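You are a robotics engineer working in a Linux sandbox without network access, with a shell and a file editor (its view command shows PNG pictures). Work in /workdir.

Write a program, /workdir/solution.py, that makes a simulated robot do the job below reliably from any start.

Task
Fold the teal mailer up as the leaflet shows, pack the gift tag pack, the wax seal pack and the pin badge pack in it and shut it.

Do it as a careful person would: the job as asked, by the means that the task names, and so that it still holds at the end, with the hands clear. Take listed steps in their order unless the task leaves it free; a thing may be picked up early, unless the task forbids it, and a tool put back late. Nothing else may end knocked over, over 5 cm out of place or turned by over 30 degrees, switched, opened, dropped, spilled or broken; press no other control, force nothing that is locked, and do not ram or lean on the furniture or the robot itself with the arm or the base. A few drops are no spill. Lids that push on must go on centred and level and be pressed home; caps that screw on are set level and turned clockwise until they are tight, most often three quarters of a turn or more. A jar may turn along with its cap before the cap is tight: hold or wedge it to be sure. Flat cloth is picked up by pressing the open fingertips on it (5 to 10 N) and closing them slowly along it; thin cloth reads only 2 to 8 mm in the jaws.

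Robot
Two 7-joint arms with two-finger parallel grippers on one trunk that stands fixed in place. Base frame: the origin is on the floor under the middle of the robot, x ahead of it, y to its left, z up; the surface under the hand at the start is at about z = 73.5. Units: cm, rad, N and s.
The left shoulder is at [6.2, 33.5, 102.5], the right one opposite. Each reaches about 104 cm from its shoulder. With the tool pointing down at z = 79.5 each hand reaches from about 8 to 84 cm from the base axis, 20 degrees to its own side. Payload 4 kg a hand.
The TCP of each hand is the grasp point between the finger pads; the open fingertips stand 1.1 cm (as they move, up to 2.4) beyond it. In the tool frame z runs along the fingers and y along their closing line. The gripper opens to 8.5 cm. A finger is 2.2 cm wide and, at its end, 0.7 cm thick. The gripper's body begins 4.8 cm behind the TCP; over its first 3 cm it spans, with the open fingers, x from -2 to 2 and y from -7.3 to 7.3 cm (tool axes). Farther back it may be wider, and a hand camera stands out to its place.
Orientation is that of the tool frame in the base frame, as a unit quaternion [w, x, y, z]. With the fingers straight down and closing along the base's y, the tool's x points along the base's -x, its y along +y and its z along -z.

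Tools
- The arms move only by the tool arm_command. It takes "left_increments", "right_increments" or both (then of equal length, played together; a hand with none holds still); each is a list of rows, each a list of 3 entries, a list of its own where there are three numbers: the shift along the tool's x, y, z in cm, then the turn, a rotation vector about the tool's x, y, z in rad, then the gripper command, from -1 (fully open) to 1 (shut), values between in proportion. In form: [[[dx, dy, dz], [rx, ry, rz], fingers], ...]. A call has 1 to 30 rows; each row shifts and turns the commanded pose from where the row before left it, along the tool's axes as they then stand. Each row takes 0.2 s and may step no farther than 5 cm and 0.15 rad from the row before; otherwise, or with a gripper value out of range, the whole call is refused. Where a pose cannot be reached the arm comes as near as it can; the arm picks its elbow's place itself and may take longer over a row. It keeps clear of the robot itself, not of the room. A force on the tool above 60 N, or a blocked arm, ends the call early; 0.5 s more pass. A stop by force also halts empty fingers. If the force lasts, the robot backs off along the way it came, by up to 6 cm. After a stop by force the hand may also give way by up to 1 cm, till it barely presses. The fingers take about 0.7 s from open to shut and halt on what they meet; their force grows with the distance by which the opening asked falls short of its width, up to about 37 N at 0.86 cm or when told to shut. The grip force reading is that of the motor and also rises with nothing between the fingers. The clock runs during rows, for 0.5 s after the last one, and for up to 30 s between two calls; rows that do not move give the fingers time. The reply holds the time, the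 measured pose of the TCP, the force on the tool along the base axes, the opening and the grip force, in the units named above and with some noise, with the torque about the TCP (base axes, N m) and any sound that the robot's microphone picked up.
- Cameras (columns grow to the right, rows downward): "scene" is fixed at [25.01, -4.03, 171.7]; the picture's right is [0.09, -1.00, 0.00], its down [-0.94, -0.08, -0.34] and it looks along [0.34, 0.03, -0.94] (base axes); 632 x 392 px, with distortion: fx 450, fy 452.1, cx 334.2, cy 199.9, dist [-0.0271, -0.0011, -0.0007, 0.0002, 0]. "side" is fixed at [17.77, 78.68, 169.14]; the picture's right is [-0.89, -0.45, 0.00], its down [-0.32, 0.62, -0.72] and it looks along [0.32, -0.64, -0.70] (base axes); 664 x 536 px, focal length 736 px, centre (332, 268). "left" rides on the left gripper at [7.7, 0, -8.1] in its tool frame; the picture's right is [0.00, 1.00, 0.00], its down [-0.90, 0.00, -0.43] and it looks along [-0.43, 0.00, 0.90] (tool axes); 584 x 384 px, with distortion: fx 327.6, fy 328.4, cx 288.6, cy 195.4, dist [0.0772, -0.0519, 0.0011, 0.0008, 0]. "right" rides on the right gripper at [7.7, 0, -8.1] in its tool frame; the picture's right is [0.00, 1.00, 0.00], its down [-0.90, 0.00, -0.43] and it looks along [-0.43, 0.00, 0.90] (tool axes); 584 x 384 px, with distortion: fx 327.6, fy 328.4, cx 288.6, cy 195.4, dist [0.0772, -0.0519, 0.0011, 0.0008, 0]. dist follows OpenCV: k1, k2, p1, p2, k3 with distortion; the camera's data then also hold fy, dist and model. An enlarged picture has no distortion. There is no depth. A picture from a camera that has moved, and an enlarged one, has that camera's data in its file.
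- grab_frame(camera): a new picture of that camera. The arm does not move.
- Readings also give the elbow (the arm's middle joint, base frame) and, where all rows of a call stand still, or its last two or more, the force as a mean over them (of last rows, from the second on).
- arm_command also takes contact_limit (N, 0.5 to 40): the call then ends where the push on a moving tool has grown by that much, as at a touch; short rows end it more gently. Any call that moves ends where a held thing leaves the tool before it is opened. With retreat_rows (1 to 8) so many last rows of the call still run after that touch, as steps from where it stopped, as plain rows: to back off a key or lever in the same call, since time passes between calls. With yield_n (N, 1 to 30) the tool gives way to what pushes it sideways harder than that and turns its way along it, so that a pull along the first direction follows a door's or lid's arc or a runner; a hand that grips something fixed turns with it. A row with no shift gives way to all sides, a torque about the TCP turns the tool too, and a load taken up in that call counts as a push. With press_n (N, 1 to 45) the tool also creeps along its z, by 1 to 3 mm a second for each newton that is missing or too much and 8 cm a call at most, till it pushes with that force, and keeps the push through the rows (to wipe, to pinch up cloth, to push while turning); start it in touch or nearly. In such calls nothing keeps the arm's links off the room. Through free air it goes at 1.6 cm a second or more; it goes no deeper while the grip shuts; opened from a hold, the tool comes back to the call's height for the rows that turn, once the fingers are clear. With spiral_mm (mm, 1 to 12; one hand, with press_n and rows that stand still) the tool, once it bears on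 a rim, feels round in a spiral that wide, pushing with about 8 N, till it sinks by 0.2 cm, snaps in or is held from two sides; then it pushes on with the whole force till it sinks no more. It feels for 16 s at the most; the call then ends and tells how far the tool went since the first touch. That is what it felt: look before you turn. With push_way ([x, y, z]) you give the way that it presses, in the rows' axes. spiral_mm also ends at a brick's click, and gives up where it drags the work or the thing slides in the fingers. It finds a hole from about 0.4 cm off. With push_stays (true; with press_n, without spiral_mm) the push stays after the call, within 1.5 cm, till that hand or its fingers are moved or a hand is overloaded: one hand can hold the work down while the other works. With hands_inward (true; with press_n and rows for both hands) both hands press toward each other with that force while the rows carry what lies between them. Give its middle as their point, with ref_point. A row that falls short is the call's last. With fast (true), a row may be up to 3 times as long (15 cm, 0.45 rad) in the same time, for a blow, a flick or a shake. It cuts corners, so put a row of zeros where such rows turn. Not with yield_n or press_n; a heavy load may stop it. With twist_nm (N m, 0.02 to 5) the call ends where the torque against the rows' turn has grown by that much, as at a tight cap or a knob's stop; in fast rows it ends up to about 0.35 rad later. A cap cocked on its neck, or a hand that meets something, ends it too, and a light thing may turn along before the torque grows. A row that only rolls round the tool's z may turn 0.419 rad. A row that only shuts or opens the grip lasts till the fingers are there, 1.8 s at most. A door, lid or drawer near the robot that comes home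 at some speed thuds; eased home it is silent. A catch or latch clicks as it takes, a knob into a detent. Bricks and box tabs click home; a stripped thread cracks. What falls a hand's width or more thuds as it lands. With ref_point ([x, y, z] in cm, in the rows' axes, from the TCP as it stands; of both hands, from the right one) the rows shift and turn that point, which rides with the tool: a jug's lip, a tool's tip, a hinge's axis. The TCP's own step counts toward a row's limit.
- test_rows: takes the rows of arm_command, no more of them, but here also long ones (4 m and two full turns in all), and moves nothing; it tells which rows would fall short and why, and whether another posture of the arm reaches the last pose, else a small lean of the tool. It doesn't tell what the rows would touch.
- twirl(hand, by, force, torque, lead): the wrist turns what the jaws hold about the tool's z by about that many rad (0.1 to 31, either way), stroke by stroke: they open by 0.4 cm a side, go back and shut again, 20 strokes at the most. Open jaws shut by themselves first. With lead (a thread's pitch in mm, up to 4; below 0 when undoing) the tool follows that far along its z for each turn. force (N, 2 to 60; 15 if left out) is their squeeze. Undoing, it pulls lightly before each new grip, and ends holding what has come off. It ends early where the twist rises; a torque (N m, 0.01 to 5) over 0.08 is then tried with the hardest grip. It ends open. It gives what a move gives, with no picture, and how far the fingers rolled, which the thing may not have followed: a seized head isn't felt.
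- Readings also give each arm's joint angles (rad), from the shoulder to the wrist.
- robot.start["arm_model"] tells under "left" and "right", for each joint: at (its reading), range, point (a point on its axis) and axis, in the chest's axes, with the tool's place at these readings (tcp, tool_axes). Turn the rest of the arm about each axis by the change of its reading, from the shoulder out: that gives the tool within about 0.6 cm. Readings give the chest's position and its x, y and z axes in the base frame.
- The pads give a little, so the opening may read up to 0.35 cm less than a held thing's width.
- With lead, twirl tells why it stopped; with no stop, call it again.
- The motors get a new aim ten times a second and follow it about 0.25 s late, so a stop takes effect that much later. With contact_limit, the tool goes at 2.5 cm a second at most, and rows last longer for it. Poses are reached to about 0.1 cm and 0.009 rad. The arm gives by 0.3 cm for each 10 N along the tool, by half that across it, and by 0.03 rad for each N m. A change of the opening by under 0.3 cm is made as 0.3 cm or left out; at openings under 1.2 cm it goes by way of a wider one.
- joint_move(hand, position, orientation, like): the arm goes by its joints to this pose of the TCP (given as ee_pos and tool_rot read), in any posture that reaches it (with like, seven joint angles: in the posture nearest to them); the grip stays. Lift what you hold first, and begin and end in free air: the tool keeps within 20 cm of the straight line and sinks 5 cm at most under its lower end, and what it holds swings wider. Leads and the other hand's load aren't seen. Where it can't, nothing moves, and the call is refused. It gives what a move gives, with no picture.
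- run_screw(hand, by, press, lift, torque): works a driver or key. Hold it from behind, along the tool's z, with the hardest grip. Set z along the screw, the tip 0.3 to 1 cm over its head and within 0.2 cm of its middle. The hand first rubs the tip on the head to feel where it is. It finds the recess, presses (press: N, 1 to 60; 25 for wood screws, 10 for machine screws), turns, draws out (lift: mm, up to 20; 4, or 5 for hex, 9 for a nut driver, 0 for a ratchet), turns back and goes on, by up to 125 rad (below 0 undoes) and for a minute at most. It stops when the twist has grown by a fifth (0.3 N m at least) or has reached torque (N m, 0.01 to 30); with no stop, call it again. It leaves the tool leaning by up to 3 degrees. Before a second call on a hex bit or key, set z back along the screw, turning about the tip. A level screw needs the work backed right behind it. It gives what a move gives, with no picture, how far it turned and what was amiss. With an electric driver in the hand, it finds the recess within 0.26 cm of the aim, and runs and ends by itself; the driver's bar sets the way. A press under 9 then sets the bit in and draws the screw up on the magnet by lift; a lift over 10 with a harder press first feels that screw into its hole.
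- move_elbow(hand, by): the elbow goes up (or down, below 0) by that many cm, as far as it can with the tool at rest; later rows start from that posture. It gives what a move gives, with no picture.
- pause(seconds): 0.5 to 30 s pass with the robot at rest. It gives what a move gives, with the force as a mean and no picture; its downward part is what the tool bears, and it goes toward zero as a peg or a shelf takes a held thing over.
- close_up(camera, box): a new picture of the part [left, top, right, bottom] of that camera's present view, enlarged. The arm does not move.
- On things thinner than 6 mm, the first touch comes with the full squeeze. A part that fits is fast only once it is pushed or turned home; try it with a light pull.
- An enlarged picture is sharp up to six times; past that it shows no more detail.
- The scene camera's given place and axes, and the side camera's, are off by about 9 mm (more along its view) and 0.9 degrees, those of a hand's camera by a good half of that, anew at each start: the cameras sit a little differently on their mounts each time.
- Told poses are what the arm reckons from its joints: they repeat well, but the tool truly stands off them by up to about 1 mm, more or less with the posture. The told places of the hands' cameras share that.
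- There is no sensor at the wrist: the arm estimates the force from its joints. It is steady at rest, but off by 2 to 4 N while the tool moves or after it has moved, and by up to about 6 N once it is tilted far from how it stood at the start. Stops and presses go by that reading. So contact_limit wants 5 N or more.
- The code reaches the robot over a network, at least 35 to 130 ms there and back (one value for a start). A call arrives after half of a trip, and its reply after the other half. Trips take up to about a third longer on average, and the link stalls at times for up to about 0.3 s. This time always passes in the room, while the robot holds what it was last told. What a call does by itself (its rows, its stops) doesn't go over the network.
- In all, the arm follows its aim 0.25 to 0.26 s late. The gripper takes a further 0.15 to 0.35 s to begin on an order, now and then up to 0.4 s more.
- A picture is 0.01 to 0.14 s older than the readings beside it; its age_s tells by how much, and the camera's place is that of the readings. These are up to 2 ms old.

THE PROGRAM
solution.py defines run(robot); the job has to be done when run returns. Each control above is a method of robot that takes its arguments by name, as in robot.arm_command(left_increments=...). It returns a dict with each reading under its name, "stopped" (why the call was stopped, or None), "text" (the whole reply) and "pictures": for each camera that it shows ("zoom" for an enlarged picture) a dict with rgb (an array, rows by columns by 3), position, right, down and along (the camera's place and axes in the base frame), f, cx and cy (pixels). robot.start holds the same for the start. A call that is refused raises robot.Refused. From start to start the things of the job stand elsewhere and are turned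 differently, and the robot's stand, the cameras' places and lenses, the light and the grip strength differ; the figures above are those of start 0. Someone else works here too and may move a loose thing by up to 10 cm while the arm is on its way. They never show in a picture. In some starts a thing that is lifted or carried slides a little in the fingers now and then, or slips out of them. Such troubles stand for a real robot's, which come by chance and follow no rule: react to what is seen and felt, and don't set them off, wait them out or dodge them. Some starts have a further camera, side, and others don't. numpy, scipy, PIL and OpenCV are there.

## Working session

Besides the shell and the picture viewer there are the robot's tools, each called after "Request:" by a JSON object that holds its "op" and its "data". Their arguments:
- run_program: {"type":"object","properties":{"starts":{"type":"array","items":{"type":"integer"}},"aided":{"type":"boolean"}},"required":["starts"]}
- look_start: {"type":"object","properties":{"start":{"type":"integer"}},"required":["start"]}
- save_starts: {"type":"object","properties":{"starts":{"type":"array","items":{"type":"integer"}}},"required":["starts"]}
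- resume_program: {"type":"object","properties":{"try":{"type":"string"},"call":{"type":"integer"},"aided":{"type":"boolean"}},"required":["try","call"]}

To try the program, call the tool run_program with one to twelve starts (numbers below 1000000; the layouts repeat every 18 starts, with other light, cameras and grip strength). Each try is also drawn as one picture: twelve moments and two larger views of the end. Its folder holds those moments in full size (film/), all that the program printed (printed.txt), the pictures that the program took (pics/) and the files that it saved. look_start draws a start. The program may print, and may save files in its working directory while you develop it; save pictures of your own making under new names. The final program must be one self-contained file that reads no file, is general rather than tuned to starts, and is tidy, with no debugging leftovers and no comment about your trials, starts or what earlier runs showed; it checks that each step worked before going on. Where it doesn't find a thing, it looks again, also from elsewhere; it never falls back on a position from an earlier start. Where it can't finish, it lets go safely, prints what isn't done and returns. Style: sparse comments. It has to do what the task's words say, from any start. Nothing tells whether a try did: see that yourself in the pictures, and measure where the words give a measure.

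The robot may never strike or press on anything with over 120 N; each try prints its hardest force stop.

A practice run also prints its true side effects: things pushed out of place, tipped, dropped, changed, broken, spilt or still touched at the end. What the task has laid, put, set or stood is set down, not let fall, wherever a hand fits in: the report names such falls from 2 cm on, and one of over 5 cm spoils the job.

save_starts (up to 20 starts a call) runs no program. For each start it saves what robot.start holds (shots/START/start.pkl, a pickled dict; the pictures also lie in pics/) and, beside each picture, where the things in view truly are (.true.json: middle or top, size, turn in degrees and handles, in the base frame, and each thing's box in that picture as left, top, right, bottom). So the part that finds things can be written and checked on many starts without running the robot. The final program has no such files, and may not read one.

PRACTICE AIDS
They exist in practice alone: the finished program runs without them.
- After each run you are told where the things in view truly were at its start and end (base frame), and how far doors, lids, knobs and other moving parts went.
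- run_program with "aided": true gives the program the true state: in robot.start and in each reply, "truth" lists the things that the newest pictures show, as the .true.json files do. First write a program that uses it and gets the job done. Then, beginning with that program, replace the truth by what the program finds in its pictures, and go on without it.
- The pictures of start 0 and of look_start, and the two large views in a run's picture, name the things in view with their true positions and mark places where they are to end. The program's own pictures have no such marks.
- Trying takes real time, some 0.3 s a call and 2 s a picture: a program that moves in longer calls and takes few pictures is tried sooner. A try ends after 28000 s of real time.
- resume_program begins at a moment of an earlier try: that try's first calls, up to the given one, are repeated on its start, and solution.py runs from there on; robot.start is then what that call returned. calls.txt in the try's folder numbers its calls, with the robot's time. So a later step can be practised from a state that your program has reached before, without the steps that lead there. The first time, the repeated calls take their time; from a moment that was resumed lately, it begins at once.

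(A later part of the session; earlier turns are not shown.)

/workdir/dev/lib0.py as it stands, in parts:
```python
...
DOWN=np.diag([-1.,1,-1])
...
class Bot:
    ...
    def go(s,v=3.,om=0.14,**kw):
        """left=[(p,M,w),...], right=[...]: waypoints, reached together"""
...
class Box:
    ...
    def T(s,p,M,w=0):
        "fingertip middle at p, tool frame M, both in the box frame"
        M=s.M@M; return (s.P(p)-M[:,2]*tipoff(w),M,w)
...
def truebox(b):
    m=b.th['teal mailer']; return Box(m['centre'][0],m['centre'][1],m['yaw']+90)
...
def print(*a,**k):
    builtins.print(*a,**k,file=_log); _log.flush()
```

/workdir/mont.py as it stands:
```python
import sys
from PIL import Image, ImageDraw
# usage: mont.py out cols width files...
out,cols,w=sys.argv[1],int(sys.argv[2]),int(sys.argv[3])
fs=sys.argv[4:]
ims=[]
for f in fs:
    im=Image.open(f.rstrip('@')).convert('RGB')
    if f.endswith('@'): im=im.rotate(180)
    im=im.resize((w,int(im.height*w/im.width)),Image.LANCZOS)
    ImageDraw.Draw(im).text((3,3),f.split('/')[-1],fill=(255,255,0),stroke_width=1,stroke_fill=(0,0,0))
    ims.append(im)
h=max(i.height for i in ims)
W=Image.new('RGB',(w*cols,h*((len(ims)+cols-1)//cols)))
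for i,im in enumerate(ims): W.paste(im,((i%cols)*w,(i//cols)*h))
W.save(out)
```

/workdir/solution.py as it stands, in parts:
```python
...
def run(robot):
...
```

```bash
cd /workdir
cat > dev/sim.py <<'E'
"""My own stand-in for the robot and the mailer, for designing motions."""
import numpy as np, mujoco, cv2, copy, pickle
from scipy.spatial.transform import Rotation as Rot
A=np.array
Z0=73.5
def mir(p): return [(x,-y) for x,y in p]
def fx(p): return [(-x,y) for x,y in p]
EAR=[(6.22,9.0),(6.22,14.0),(6.6,14.4),(10.4,14.4),(11.7,12.0),(11.92,9.0)]
WING=[(12.4,8.2),(12.45,9.0),(12.85,10.0),(13.55,11.0),(14.7,12.0),(16.15,13.0),(17.1,13.55),(20.85,13.55),(22.8,8.2)]
def rect(x0,x1,y0,y1): return [(x0,y0),(x1,y0),(x1,y1),(x0,y1)]
PAN={'base':(None,None,None,[rect(-5.9,5.9,-9.33,9.33)],0)}
PAN['front wall']=('base',(-5.9,0),(0,1,0),[rect(-12.12,-5.9,-9,9)],18)
PAN['back wall']=('base',(5.9,0),(0,-1,0),[rect(5.9,12.21,-9,9)],18)
PAN['lid']=('back wall',(12.21,0),(0,-1,0),[rect(12.21,23.5,-8.2,8.2)],16.4)
t=[(23.5,7.72),(26.8,7.72),(28,7.4),(28.8,6.6),(29.1,5.4)]
PAN['tuck flap']=('lid',(23.5,0),(0,-1,0),[t+mir(t)[::-1]],15.4)
for n,s in(('left',1),('right',-1)):
    m=(lambda p:p) if s>0 else mir
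    ax=(s,0,0)
    PAN[n+' front ear']=('front wall',(-9.12,9*s),ax,[m(fx(EAR))],5.7)
    PAN[n+' back ear']=('back wall',(9.12,9*s),ax,[m(EAR)],5.7)
    PAN[n+' lid wing']=('lid',(17.77,8.2*s),ax,[m(WING)],10.4)
    PAN[n+' outer wall']=('base',(0,9.33*s),ax,[m([(-5.85,9.33),(-6,10),(-6,15.62),(6,15.62),(6,10),(5.85,9.33)])],11.8)
    PAN[n+' wall top']=(n+' outer wall',(0,15.62*s),ax,[m(rect(-5.58,5.58,15.62,16.31))],11.2)
    PAN[n+' inner wall']=(n+' wall top',(0,16.31*s),ax,[m([(-5.55,16.31),(-5.28,22.27),(5.28,22.27),(5.55,16.31)])],11.2)
PACKS={'gift tag pack':(8.8,5.2),'wax seal pack':(7,4.8),'pin badge pack':(7.8,4.4)}
def V(a): return ' '.join(f'{x/100:.6f}' for x in np.ravel(a))
def build(box,packs,mu_f,mu_c,mu_t,kk):
    meshes=[]
    def mesh(pts):
        meshes.append(f'<mesh name="m{len(meshes)}" vertex="{V(pts)}"/>'); return f'm{len(meshes)-1}'
    def body(n):
        par,piv,ax,polys,L=PAN[n]; piv=A(piv or (0,0))
        if par is None:
            s=f'<body name="{n}" pos="{V([box[0],box[1],Z0+.15])}" euler="0 0 {np.radians(box[2])}"><freejoint name="base"/>'
        else:
            pp=A(PAN[par][1] or (0,0)); k=kk*L*0.573
            s=f'<body name="{n}" pos="{V([*(piv-pp),0])}"><joint name="{n}" axis="{ax[0]} {ax[1]} 0" range="-0.2 2.97" stiffness="{k}" damping="{k*0.02}" armature="2e-5" frictionloss="{k*0.02}" solreflimit="0.004 1"/>'
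        for p in polys:
            q=A(p)-piv; pts=[(x,y,z) for x,y in q for z in(-.15,.15)]
            s+=f'<geom type="mesh" mesh="{mesh(pts)}" density="170" friction="{mu_c}" rgba=".25 .6 .58 1"/>'
        if 'inner' in n:
            sg=1 if 'left' in n else -1
            s+=f'<site name="{n}" pos="{V([0,sg*6.1,0])}"/>'
            for x in(-3,3): s+=f'<geom type="box" pos="{V([x,sg*6.03,0])}" size="{V([1.05,.09,.15])}" density="170" friction="{mu_c}" rgba="1 1 1 1"/>'
        if par is None:
            for nn,sg in(('left',1),('right',-1)): s+=f'<site name="{nn} slot" pos="{V([0,sg*8.64,.19])}"/>'
        for c in PAN:
            if PAN[c][0]==n: s+=body(c)
        return s+'</body>'
    def hand(h):
        G='class="g"'
        s=f'<body name="{h}" pos="0 {1 if h=="left" else -1} 2" gravcomp="1"><freejoint name="{h}"/><inertial pos="0 0 0" mass="2" diaginertia=".02 .02 .02"/>'
        s+=f'<geom {G} type="mesh" mesh="{mesh([(x,y*k,z) for x in(-1.25,1.25) for k in(1,-1) for y,z in((1.5,-4.9),(4.3,-8.3),(3.75,-10.5))])}"/>'
        s+=f'<geom {G} type="cylinder" pos="{V([0,0,-12.6])}" size="{V([3.75,2.6])}"/>'
        s+=f'<geom {G} type="cylinder" pos="{V([0,0,-24])}" size="{V([4.3,9])}" rgba=".8 .8 .8 1"/>'
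        s+=f'<geom {G} type="box" pos="{V([5.3,0,-16.5])}" size="{V([2.2,4.6,1.8])}" rgba=".8 .8 .8 1"/>'
        s+=f'<geom {G} type="box" pos="{V([-4.3,0,-10.4])}" size="{V([1.2,1.8,2.1])}"/>'
        s+=f'<geom {G} type="box" pos="{V([8.5,0,-9.8])}" euler="0 -0.445 0" size="{V([1.8,1.8,1.7])}"/>'
        for i in(0,1):
            f=f'{h}{i}'; I='<inertial pos="0 0 0" mass=".01" diaginertia="1e-5 1e-5 1e-5"/>'
            def cap(a,b,w,r):
                d=A(b)-a; n=A([-d[1],d[0]])/np.linalg.norm(d); e=d/np.linalg.norm(d)
                P=[A(a)+r*n,A(a)-r*n,A(b)+r*n,A(b)-r*n,A(a)-.8*r*e+.5*r*n,A(a)-.8*r*e-.5*r*n,A(b)+.8*r*e+.5*r*n,A(b)+.8*r*e-.5*r*n]
                return f'<geom {G} type="mesh" mesh="{mesh([(x,*p) for p in P for x in(-w,w)])}"/>'
            s+=f'<body euler="0 0 {i*np.pi}" gravcomp="1"><body name="{f}s" pos="{V([0,1.32,-7.77])}" gravcomp="1"><joint name="{f}s" class="f"/>{I}{cap((0,0),(3.7,4.4),1.7,.6)}'
            s+=f'<body name="{f}f" pos="{V([0,3.7,4.4])}" gravcomp="1"><joint name="{f}f" class="f"/>{I}'
            pad=[(x*k,y,z) for k in(1,-1) for y in(-.75,-.1) for x,z in((1.1,.7),(1.1,4.1),(.98,4.36),(.72,4.47))]
            s+=f'<geom {G} name="{f}pad" type="mesh" mesh="{mesh(pad)}" friction="{mu_f}" rgba=".55 .55 .55 1"/>'
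            fo=[(x,y,z) for x in(-.7,.7) for y,z in((-.1,3.82),(.3,3.82),(.52,3.35),(2.35,-.4),(2.2,-1.1),(1.6,-1.2),(-.5,-.2),(-.5,.4))]
            s+=f'<geom {G} type="mesh" mesh="{mesh(fo)}"/></body></body>'
            s+=f'<body name="{f}d" pos="{V([0,3.06,-8.37])}" gravcomp="1"><joint name="{f}d" class="f"/>{I}{cap((0,0),(3.15,-.41),.5,.6)}{cap((3.15,-.41),(3.76,4.35),1.3,.55)}</body></body>'
        return s+'</body>'
    wb=body('base')+hand('left')+hand('right')
    col={'g':'.95 .5 .7','w':'.8 .15 .15','p':'.9 .8 .1'}
    for n,(x,y,a) in packs.items():
        wb+=f'<body name="{n}" pos="{V([x,y,Z0+.8])}" euler="0 0 {np.radians(a)}"><freejoint name="{n}"/><geom type="box" size="{V([PACKS[n][0]/2,PACKS[n][1]/2,.8])}" mass=".03" friction="{mu_c}" rgba="{col[n[0]]} 1"/></body>'
    eq=''.join(f'<joint joint1="{h}{i}{k}" joint2="{h}0s" polycoef="0 {c} 0 0 0" solref=".004 1" solimp=".99 .999 .001"/>' for h in('left','right') for i,k,c in((0,'f',-1),(0,'d',1),(1,'s',1),(1,'f',-1),(1,'d',1)))
    eq+=''.join(f'<connect name="{n} latch" site1="{n} inner wall" site2="{n} slot" active="false" solref=".01 1"/>' for n in('left','right'))
    return f'''<mujoco><compiler angle="radian"/><option timestep="0.002" integrator="implicitfast" cone="elliptic" impratio="10"><flag multiccd="enable"/></option>
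<default><geom solref="0.004 1" solimp=".98 .995 .001" contype="1" conaffinity="7"/><default class="g"><geom priority="1" friction=".6" rgba=".2 .2 .2 1" contype="2" conaffinity="1" mass="0"/></default><default class="f"><joint axis="1 0 0" armature=".002" damping=".02"/></default></default>
<asset>{''.join(meshes)}</asset><worldbody><geom name="table" type="plane" pos="0 0 {Z0/100}" size="2 2 .1" friction="{mu_t}" rgba=".87 .73 .5 1"/>{wb}</worldbody><equality>{eq}</equality></mujoco>'''
def w2q(w): return np.arctan2(3.7,4.4)-np.arcsin(np.clip((3.7-(8.54-w)/2)/5.749,-1,1))
def q2w(q): return 8.54-2*(3.7-5.749*np.sin(np.arctan2(3.7,4.4)-q))
H=('left','right')
class Refused(Exception): pass
class Sim:
    Refused=Refused
    def __init__(s,box=(54,0,0),packs={},mu_f=.9,mu_c=.4,mu_t=.3,kk=.017,frac=.55,seed=0,err=0.):
        s.args=(box,packs,mu_f,mu_c,mu_t,kk)
        s.m=m=mujoco.MjModel.from_xml_string(build(*s.args)); s.d=d=mujoco.MjData(m); s.frac=frac
        s.rng=np.random.default_rng(seed); s.off={h:s.rng.normal(0,err,3) for h in H}
        s.J=[n for n in PAN if PAN[n][0]]; s.ja=A([m.joint(n).qposadr[0] for n in s.J])
        s.lo=np.zeros(len(s.J)); s.peak=np.zeros(len(s.J))
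        s.cmd={};s.aim={};s.w={};s.wa={};s.F={};s.stay={h:None for h in H}; s.hist=[]; s.maxF=0; s.frames=[]; s.every=None; s.sounds=[]; s.trace=[]
        for h,y in(('left',20),('right',-25)):
            s.cmd[h]=[A([50.,y,103]),np.diag([-1.,1,-1])]; s.aim[h]=copy.deepcopy(s.cmd[h]); s.w[h]=s.wa[h]=8.5; s.F[h]=np.zeros(3)
            a=m.joint(h).qposadr[0]; d.qpos[a:a+7]=[*s.cmd[h][0]/100,0,0,1,0]
        s.wq={h:[8.5]*12 for h in H}
        s.ix={h:(m.body(h).id,m.joint(h).qposadr[0],m.joint(h).dofadr[0],m.joint(h+'0s').qposadr[0],m.joint(h+'0s').dofadr[0]) for h in H}
        mujoco.mj_forward(m,d); s.tick(5); s.start=s.reply()
    def pose(s,h):
        b=s.ix[h][0]; return s.d.xpos[b]*100-s.off[h],s.d.xmat[b].reshape(3,3).copy()
    def tick(s,n=1):
        m,d=s.m,s.d
        for _ in range(n):   # 20 ms
            tq={}
            for h in H:
                c,a=s.cmd[h],s.aim[h]
                if s.stay[h]: s.creep(h,*s.stay[h])
                a[0]=a[0]+(c[0]-a[0])*.14; a[1]=a[1]@Rot.from_rotvec(Rot.from_matrix(a[1].T@c[1]).as_rotvec()*.14).as_matrix()
                s.wq[h].append(s.w[h]); w=s.wq[h].pop(0); s.wa[h]+=np.clip(w-s.wa[h],-.25,.25)
                q=np.zeros(4); mujoco.mju_mat2Quat(q,a[1].ravel()); tq[h]=((a[0]+s.off[h])/100,q,w2q(s.wa[h]-(.3 if s.wa[h]<.05 else 0)),np.clip(q2w(d.qpos[s.ix[h][3]])-w,0,.86))
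            e=np.zeros(3)
            for k in range(10):
                for h in H:
                    b,qa,da,ga,gd=s.ix[h]; p,q,g,short=tq[h]
                    dp=p-d.qpos[qa:qa+3]; z=s.aim[h][1][:,2]
                    F=5500*dp-2200*z*(z@dp); d.qfrc_applied[da:da+3]=F-170*d.qvel[da:da+3]
                    mujoco.mju_subQuat(e,q,d.qpos[qa+3:qa+7]); d.qfrc_applied[da+3:da+6]=33*e-1.4*d.qvel[da+3:da+6]
                    lim=(18+22*short)*.11
                    d.qfrc_applied[gd]=min(max(200*(g-d.qpos[ga])-1.5*d.qvel[gd],-lim),lim)
                mujoco.mj_step(m,d)
            mujoco.mj_rnePostConstraint(m,d)
            for h in H:
                b=s.ix[h][0]; f=d.cfrc_ext[b:b+9,3:].sum(0); s.F[h]+=(f-s.F[h])*.3; s.maxF=max(s.maxF,np.linalg.norm(s.F[h]))
            q=d.qpos[s.ja]; r=m.qpos_spring[s.ja]; y=np.radians(14.5)
            s.peak=np.maximum(s.peak,q)
            up=s.frac*(q-y); r=np.maximum(r,up)
            top=s.frac*np.maximum(s.peak-y,0); r=np.minimum(r,np.maximum(top-s.frac*(top-q-y*.7),up))
            m.qpos_spring[s.ja]=r
            for n in H:
                i=m.equality(n+' latch').id
                if not d.eq_active[i]:
                    v=d.body('base').xmat.reshape(3,3).T@(d.site(n+' inner wall').xpos-d.site(n+' slot').xpos)*100
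                    if abs(v[1])<.15 and v[2]<.1: d.eq_active[i]=1; s.sounds.append('click')
            if s.every and d.time>=s.nxt: s.nxt=d.time+s.every; s.frames.append((d.time,d.qpos.copy()))
            if round(d.time*50)%10==0: s.trace.append((d.time,{h:(*s.pose(h),s.width(h)) for h in H}))
    def film(s,every): s.every=every; s.nxt=0; s.frames=[]
    def creep(s,h,n,way):
        s.cmd[h][0]=s.cmd[h][0]+way*np.clip((n+s.F[h]@way)*.15,-2,2)*.02
    def width(s,h): return q2w(s.d.qpos[s.ix[h][3]])
    def ang(s): return {n:round(float(np.degrees(s.d.qpos[a])),1) for n,a in zip(s.J,s.ja)}
    def truth(s):
        out=[]
        for n in ['base']+list(s.args[1]):
            b=s.d.body(n); M=b.xmat.reshape(3,3); yaw=np.degrees(np.arctan2(M[1,0],M[0,0]))
            out.append(dict(name='teal mailer' if n=='base' else n,centre=np.round(b.xpos*100,1).tolist(),yaw=round(yaw-(90 if n=='base' else 0),0),tilt=round(np.degrees(np.arccos(min(M[2,2],1))))))
        for n,a in s.ang().items(): out.append(dict(name='teal mailer '+n,now=a,pivot=np.round(s.d.body(n).xpos*100,1).tolist()))
        return out
    def reply(s,stopped=None):
        r=dict(stopped=stopped,t=round(s.d.time,1),pictures={},truth=s.truth(),text=' '.join(s.sounds)); s.sounds=[]
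        for h in H:
            p,M=s.pose(h); q=Rot.from_matrix(M).as_quat()
            r.update({h+'_ee_pos':np.round(p,2).tolist(),h+'_tool_rot':[q[3],*q[:3]],h+'_force':np.round(s.F[h],1).tolist(),h+'_width':round(max(s.width(h),0),2),h+'_gripper_force':0})
        return r
    def arm_command(s,left_increments=None,right_increments=None,contact_limit=None,press_n=None,push_stays=False,push_way=None,**k):
        R={h:r for h,r in zip(H,(left_increments,right_increments)) if r}; n=len(next(iter(R.values())))
        assert n<=30 and all(len(r)==n for r in R.values())
        for h,rows in R.items():
            s.stay[h]=None
            for r in rows:
                if np.linalg.norm(r[0])>5.001 or (np.linalg.norm(r[1])>.1501 and (np.hypot(*r[1][:2])>1e-4 or abs(r[1][2])>.419)): raise Refused(f'row too long {r}')
        F0={h:s.F[h].copy() for h in R}; way={h:s.cmd[h][1]@A(push_way or [0,0,1.]) for h in R}; stop=None
        for i in range(n):
            N=10 if not contact_limit else int(max(10,max(np.linalg.norm(R[h][i][0]) for h in R)/2.5*50))
            st={h:(s.cmd[h][1]@A(R[h][i][0])/N,Rot.from_rotvec(A(R[h][i][1])/N).as_matrix()) for h in R}
            for h in R: s.w[h]=(1-R[h][i][2])*4.25
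            for j in range(N):
                for h in R:
                    s.cmd[h]=[s.cmd[h][0]+st[h][0],s.cmd[h][1]@st[h][1]]
                    if press_n: s.creep(h,press_n,way[h])
                s.tick()
                for h in R:
                    if np.linalg.norm(s.F[h])>60: stop='force above 60 N'
                    if contact_limit and np.linalg.norm(s.F[h]-F0[h])>contact_limit: stop='the force on the tool changed by as much as was asked'
                if stop: break
            if stop:
                for h in R: s.cmd[h]=list(s.pose(h))
                break
        if press_n and not stop:
            for h in R: s.stay[h]=(press_n,way[h])
        s.tick(25)
        if not push_stays:
            for h in R: s.stay[h]=None
        r=s.reply(stop); s.tick(4); return r
    def joint_move(s,hand,position,orientation,like=None):
        p0,M0=s.cmd[hand]; q=orientation; M=Rot.from_quat([*q[1:],q[0]]).as_matrix(); rv=Rot.from_matrix(M0.T@M).as_rotvec(); s.stay[hand]=None
        for f in np.linspace(0,1,100): s.cmd[hand]=[p0+(A(position)-p0)*f,M0@Rot.from_rotvec(rv*f).as_matrix()]; s.tick()
        s.tick(25); return s.reply()
    def pause(s,seconds): s.tick(int(seconds*50)); return s.reply()
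    def grab_frame(s,camera): return dict(pictures={camera:dict(rgb=np.zeros((4,4,3),'u1'))},truth=s.truth())
    def close_up(s,camera,box): return s.grab_frame('zoom')
    def save(s,f):
        d=s.d; pickle.dump(({k:v for k,v in s.__dict__.items() if k not in('m','d','frames')},d.time,d.qpos.copy(),d.qvel.copy(),d.eq_active.copy(),s.m.qpos_spring.copy()),open(f,'wb'))
    @staticmethod
    def load(f):
        k,t,q,v,e,r=pickle.load(open(f,'rb')); s=Sim(*k['args']); s.__dict__.update(k); s.d.time=t; s.d.qpos[:]=q; s.d.qvel[:]=v; s.d.eq_active[:]=e; s.m.qpos_spring[:]=r
        mujoco.mj_forward(s.m,s.d); s.maxF=0; s.start=s.reply(); return s
    def faces(s):
        if hasattr(s,'_fc'): return s._fc
        from scipy.spatial import ConvexHull
        m=s.m; out=[]
        for g in range(1,m.ngeom):
            z=m.geom_size[g]
            if m.geom_type[g]==7: i=m.geom_dataid[g]; v=m.mesh_vert[m.mesh_vertadr[i]:m.mesh_vertadr[i]+m.mesh_vertnum[i]].astype(float)
            elif m.geom_type[g]==6: v=A([(a,b,c) for a in(-1,1) for b in(-1,1) for c in(-1,1)])*z
            else: v=A([(z[0]*np.cos(a),z[0]*np.sin(a),c*z[1]) for a in np.arange(12)*np.pi/6 for c in(-1,1)])
            h=ConvexHull(v); fs=[]
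            for e in np.unique(np.round(h.equations,4),axis=0):
                P=v[abs(v@e[:3]+e[3])<1.2e-4]
                if len(P)>2: fs.append((e[:3],P))
            out.append((g,fs))
        s._fc=out; return out
    def render(s,eye,at,f=700,size=(400,300),qpos=None,up=(0,0,1)):
        m=s.m; d=s.d
        if qpos is not None: d=mujoco.MjData(m); d.qpos[:]=qpos; mujoco.mj_kinematics(m,d)
        eye=A(eye,float); z=A(at)-eye; z/=np.linalg.norm(z); x=np.cross(z,up); x/=np.linalg.norm(x); C=A([x,np.cross(z,x),z]); W,Hh=size
        im=np.zeros((Hh,W,3),'u1'); im[:]=(222,190,135); zb=np.zeros((Hh,W),'f4'); L=A([-.35,.45,.82])
        for g,fs in s.faces():
            M=d.geom_xmat[g].reshape(3,3); o=d.geom_xpos[g]*100
            for n,P in fs:
                nw=M@n; Q=(P@M.T*100+o-eye)@C.T; nc=C@nw; k=nc@Q[0]
                if k>=0 or Q[:,2].min()<1: continue
                uv=Q[:,:2]/Q[:,2:]*f+(W/2,Hh/2); a=np.maximum(np.floor(uv.min(0)).astype(int),0); b=np.minimum(np.ceil(uv.max(0)).astype(int)+1,size)
                if (b<=a).any(): continue
                mk=np.zeros((b[1]-a[1],b[0]-a[0]),'u1'); hull=cv2.convexHull(np.round((uv-a)*16).astype('i4'))
                cv2.fillConvexPoly(mk,hull,2,8,4); cv2.polylines(mk,[hull],True,1,1,8,4)
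                iz=(nc[0]*(np.arange(a[0],b[0])-W/2)[None]/f+nc[1]*(np.arange(a[1],b[1])-Hh/2)[:,None]/f+nc[2])/k
                iz=np.clip(iz,1/Q[:,2].max(),1/Q[:,2].min()); Zb=zb[a[1]:b[1],a[0]:b[0]]; w=(mk>0)&(iz>Zb); Zb[w]=iz[w]
                c=m.geom_rgba[g,:3]*255*(.72+.38*(nw@L)); im[a[1]:b[1],a[0]:b[0]][w]=np.clip(c[None]*np.where(mk[w]==1,.65,1)[:,None],0,255)
        return im
    def sheet(s,name,views=((-45,-25,35),),n=12,cols=4,t0=0,t1=1e9,f=620,at=(0,0,6),size=(400,300)):
        fr=[x for x in s.frames if t0<=x[0]<=t1]; fr=[fr[i] for i in np.unique(np.linspace(0,len(fr)-1,n).astype(int))]; ims=[]
        b=s.args[0]; M=Rot.from_euler('z',b[2],degrees=True).as_matrix(); o=A([b[0],b[1],Z0])
        for t,q in fr:
            for v in views:
                im=s.render(o+M@(A(v)+at),o+M@A(at),f,size,q); cv2.putText(im,f'{t:.1f}',(3,14),0,.5,(200,0,0)); ims.append(im)
        while len(ims)%cols: ims.append(ims[0]*0)
        cv2.imwrite(name,np.vstack([np.hstack(ims[i:i+cols]) for i in range(0,len(ims),cols)])[...,::-1])
E
cat > dev/t1.py <<'E'
import sys,time,os; sys.path.insert(0,'/workdir/dev'); os.chdir('/tmp')
from sim import Sim
exec(open('/workdir/dev/lib0.py').read().split('import builtins')[0])
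s=Sim((56.6,-6.4,-2)); s.film(.25); t=time.time()
b=Bot(s); B=truebox(b); ML=MR=DOWN
b.go(left=[B.T([0,2,15],ML,8.5),B.T([0,2,0.4],ML,8.5)],right=[B.T([1.5,-24.5,15],MR),B.T([1.5,-24.0,0.3],MR)],v=5)
b.go(left=[(None,)]*2,press_n=20,push_stays=True); b.st('press')
e=-22.27-0.65; pre,slope,h=.35,.25,3
b.go(right=[B.T([0,e-0.4,0.0],MR),B.T([0,e+pre,0.0],MR)],v=1); b.st('pre'); b.ang()
b.go(right=[B.T([0,e+pre+slope*h,h],MR)],v=3); b.st('up',['right']); b.ang()
b.go(right=[B.T([0,e+pre+2.0,6],MR)],v=3); b.st('up',['right']); b.ang()
b.go(right=[B.T([0,e-2,6],MR)]); b.ang('rel')
print(time.time()-t); s.sheet('/workdir/v/a.png',n=4,t0=3,at=(0,-8,8)); print(time.time()-t)
E
python3 dev/t1.py
```

```text
press t=3.4 | l p[56.67 -4.4  74.91] err[0. 0. 0.] r0.0 F[-0.   0.  22.5] w8.52 | r p[ 57.26 -30.44  76.22] err[-0. -0. -0.] r0.0 F[0. 0. 0.] w0
pre t=4.6 | l p[56.67 -4.39 74.9 ] err[ 0.    0.01 -0.01] r0.0 F[-0.1  0.4 20.2] w8.53 | r p[ 55.83 -29.11  75.93] err[ 0.02 -0.15  0.01] r0.3 F[ 1.1 -8.   0.3] w0
 | ([56.6, -6.4, 73.6], np.float64(-92.0), 0) {}
up t=5.5 | r p[ 55.83 -28.41  78.96] err[-0.01 -0.2   0.04] r0.4 F[ -0.5 -10.9   2.2] w0
 | ([56.6, -6.3, 73.6], np.float64(-92.0), 0) {'riw': -11.7, 'row': 25.3, 'rwt': -11.7}
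up t=6.5 | r p[ 55.88 -27.16  82.05] err[-0.   -0.2   0.13] r0.4 F[ -0.2 -10.6   5.2] w0
 | ([56.6, -6.3, 73.6], np.float64(-92.0), 0) {'riw': -11.7, 'row': 40.7, 'rwt': -11.7}
rel | ([56.6, -6.3, 73.6], np.float64(-92.0), 0) {'riw': -1.4, 'row': 12.0, 'rwt': -1.6}
1.4172234535217285
1.5457196235656738
```

```bash
cd /workdir; ls; ls dev runs v | head -120; cat dev/lib0.py
```

```text
L
dev
mont.py
pics
runs
shots
solution.py
start0
v
dev:
e.py
lib0.py
sim.py
t1.py

runs:
002_start0
003_start0
004_start0
005_start0
006_start0
007_start0
008_start0
009_start0
010_start0
011_start0
012_start18
012_start21
012_start28
013_start21
013_start28
014_start21

v:
a.png
m0.png
m1.png
import numpy as np, pickle, time
from PIL import Image
from scipy.spatial.transform import Rotation as Rot
np.set_printoptions(precision=2, suppress=True, linewidth=160)
A=np.array
def rx(a): return Rot.from_euler('x',a,degrees=True).as_matrix()
def ry(a): return Rot.from_euler('y',a,degrees=True).as_matrix()
def rz(a): return Rot.from_euler('z',a,degrees=True).as_matrix()
DOWN=np.diag([-1.,1,-1])
def quat(M):
    q=Rot.from_matrix(M).as_quat(); return [float(q[3]),float(q[0]),float(q[1]),float(q[2])]
def mat(q): return Rot.from_quat([q[1],q[2],q[3],q[0]]).as_matrix()
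HANDS=('left','right')
def gcmd(w): return float(np.clip(1-2*w/8.5,-1,1))
class Bot:
    def __init__(s,robot):
        s.r=robot; s.th={}; s.take(robot.start); s.sync()
        s.w={h:(0. if s.last[h+'_width']<0.6 else s.last[h+'_width']) for h in HANDS}
        s.n=0
    def take(s,r):
        s.tr=r.get('truth',[])
        if 't' in r or not hasattr(s,'last'): s.last=r
        for t in r.get('truth',[]): s.th[t['name'].replace('teal mailer ','')]=t
        return r
    def meas(s,h): return A(s.last[h+'_ee_pos'],float),mat(s.last[h+'_tool_rot'])
    def sync(s,hs=HANDS):
        if not hasattr(s,'cmd'): s.cmd={}
        for h in hs: s.cmd[h]=s.meas(h)
    def force(s,h): return A(s.last[h+'_force'],float)
    def jmove(s,h,p,M,**k):
        s.take(s.r.joint_move(hand=h,position=[float(x) for x in p],orientation=quat(M),**k)); s.cmd[h]=(A(p,float),M)
    def rows(s,h,poses):
        p0,M0=s.cmd[h]; out=[]
        for p,M,w in poses:
            out.append([(M0.T@(p-p0)).tolist(),Rot.from_matrix(M0.T@M).as_rotvec().tolist(),gcmd(w)])
            p0,M0=p,M
        return out
    def go(s,v=3.,om=0.14,**kw):
        """left=[(p,M,w),...], right=[...]: waypoints, reached together"""
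        W={h:kw.pop(h) for h in HANDS if h in kw}
        n=max(len(x) for x in W.values())
        P={h:[] for h in W}; cur={h:(*s.cmd[h],s.w[h]) for h in W}
        for i in range(n):
            tg={}
            k=1
            for h in W:
                t=W[h][min(i,len(W[h])-1)]; t=tuple(t)+(None,)*(3-len(t))
                t=tuple(c if a is None else a for a,c in zip(t,cur[h])); t=(A(t[0],float),t[1],t[2]); tg[h]=t
                k=max(k,np.linalg.norm(t[0]-cur[h][0])/v,np.linalg.norm(Rot.from_matrix(cur[h][1].T@t[1]).as_rotvec())/om)
            k=int(np.ceil(k-1e-6))
            for h in W:
                c,t=cur[h],tg[h]; rv=Rot.from_matrix(c[1].T@t[1]).as_rotvec()
                for j in range(1,k+1):
                    f=j/k; P[h].append((c[0]+f*(t[0]-c[0]),c[1]@Rot.from_rotvec(rv*f).as_matrix(),c[2]+f*(t[2]-c[2])))
                cur[h]=t
        N=len(next(iter(P.values())))
        for a in range(0,N,30):
            args={h+'_increments':s.rows(h,P[h][a:a+30]) for h in P}
            r=s.take(s.r.arm_command(**args,**kw))
            for h in P:
                l=P[h][a:a+30][-1]; s.cmd[h]=l[:2]; s.w[h]=l[2]
            if r['stopped']:
                print('STOP',r['stopped'][:70]); s.sync(list(P)); return r['stopped']
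        if 'press_n' in kw or 'yield_n' in kw: s.sync(list(P))
    def st(s,tag='',hs=HANDS):
        o=f"{tag} t={s.last['t']}"
        for h in hs:
            p,M=s.meas(h); e=Rot.from_matrix(M@s.cmd[h][1].T).as_rotvec()
            o+=f" | {h[0]} p{p} err{p-s.cmd[h][0]} r{np.degrees(np.linalg.norm(e)):.1f} F{s.force(h)} w{s.last[h+'_width']}"
        print(o)
    def snap(s,cam,name=None,box=None):
        r=s.take(s.r.grab_frame(camera=cam) if box is None else s.r.close_up(camera=cam,box=box))
        p=list(r['pictures'].values())[0]
        if name:
            Image.fromarray(p['rgb']).save(name+'.png'); pickle.dump(p,open(name+'.pkl','wb'))
        return p
    def ang(s,tag=''):
        now={t['name'].replace('teal mailer ',''):t for t in s.tr}
        m=now.get('teal mailer')
        print(tag,'|',(m['centre'],m['yaw'],m['tilt']) if m else None,{''.join(w[0] for w in k.split())+('' if len(k.split())>1 else k[1:]):t['now'] for k,t in sorted(now.items()) if 'now' in t and abs(t['now'])>0.5})

def tipoff(w):
    a=np.arcsin(np.clip((3.7-(8.5-w)/2)/5.749,-1,1))
    return 1.1+5.749*np.cos(a)-4.4
class Box:
    def __init__(s,x,y,yaw,z=73.5): s.o=A([x,y,z]); s.M=rz(yaw)
    def P(s,p): return s.o+s.M@A(p,float)
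    def T(s,p,M,w=0):
        "fingertip middle at p, tool frame M, both in the box frame"
        M=s.M@M; return (s.P(p)-M[:,2]*tipoff(w),M,w)
    def inv(s,p): return s.M.T@(A(p)-s.o)
def truebox(b):
    m=b.th['teal mailer']; return Box(m['centre'][0],m['centre'][1],m['yaw']+90)
import builtins
_log=open('log.txt','w')
def print(*a,**k):
    builtins.print(*a,**k,file=_log); _log.flush()
```

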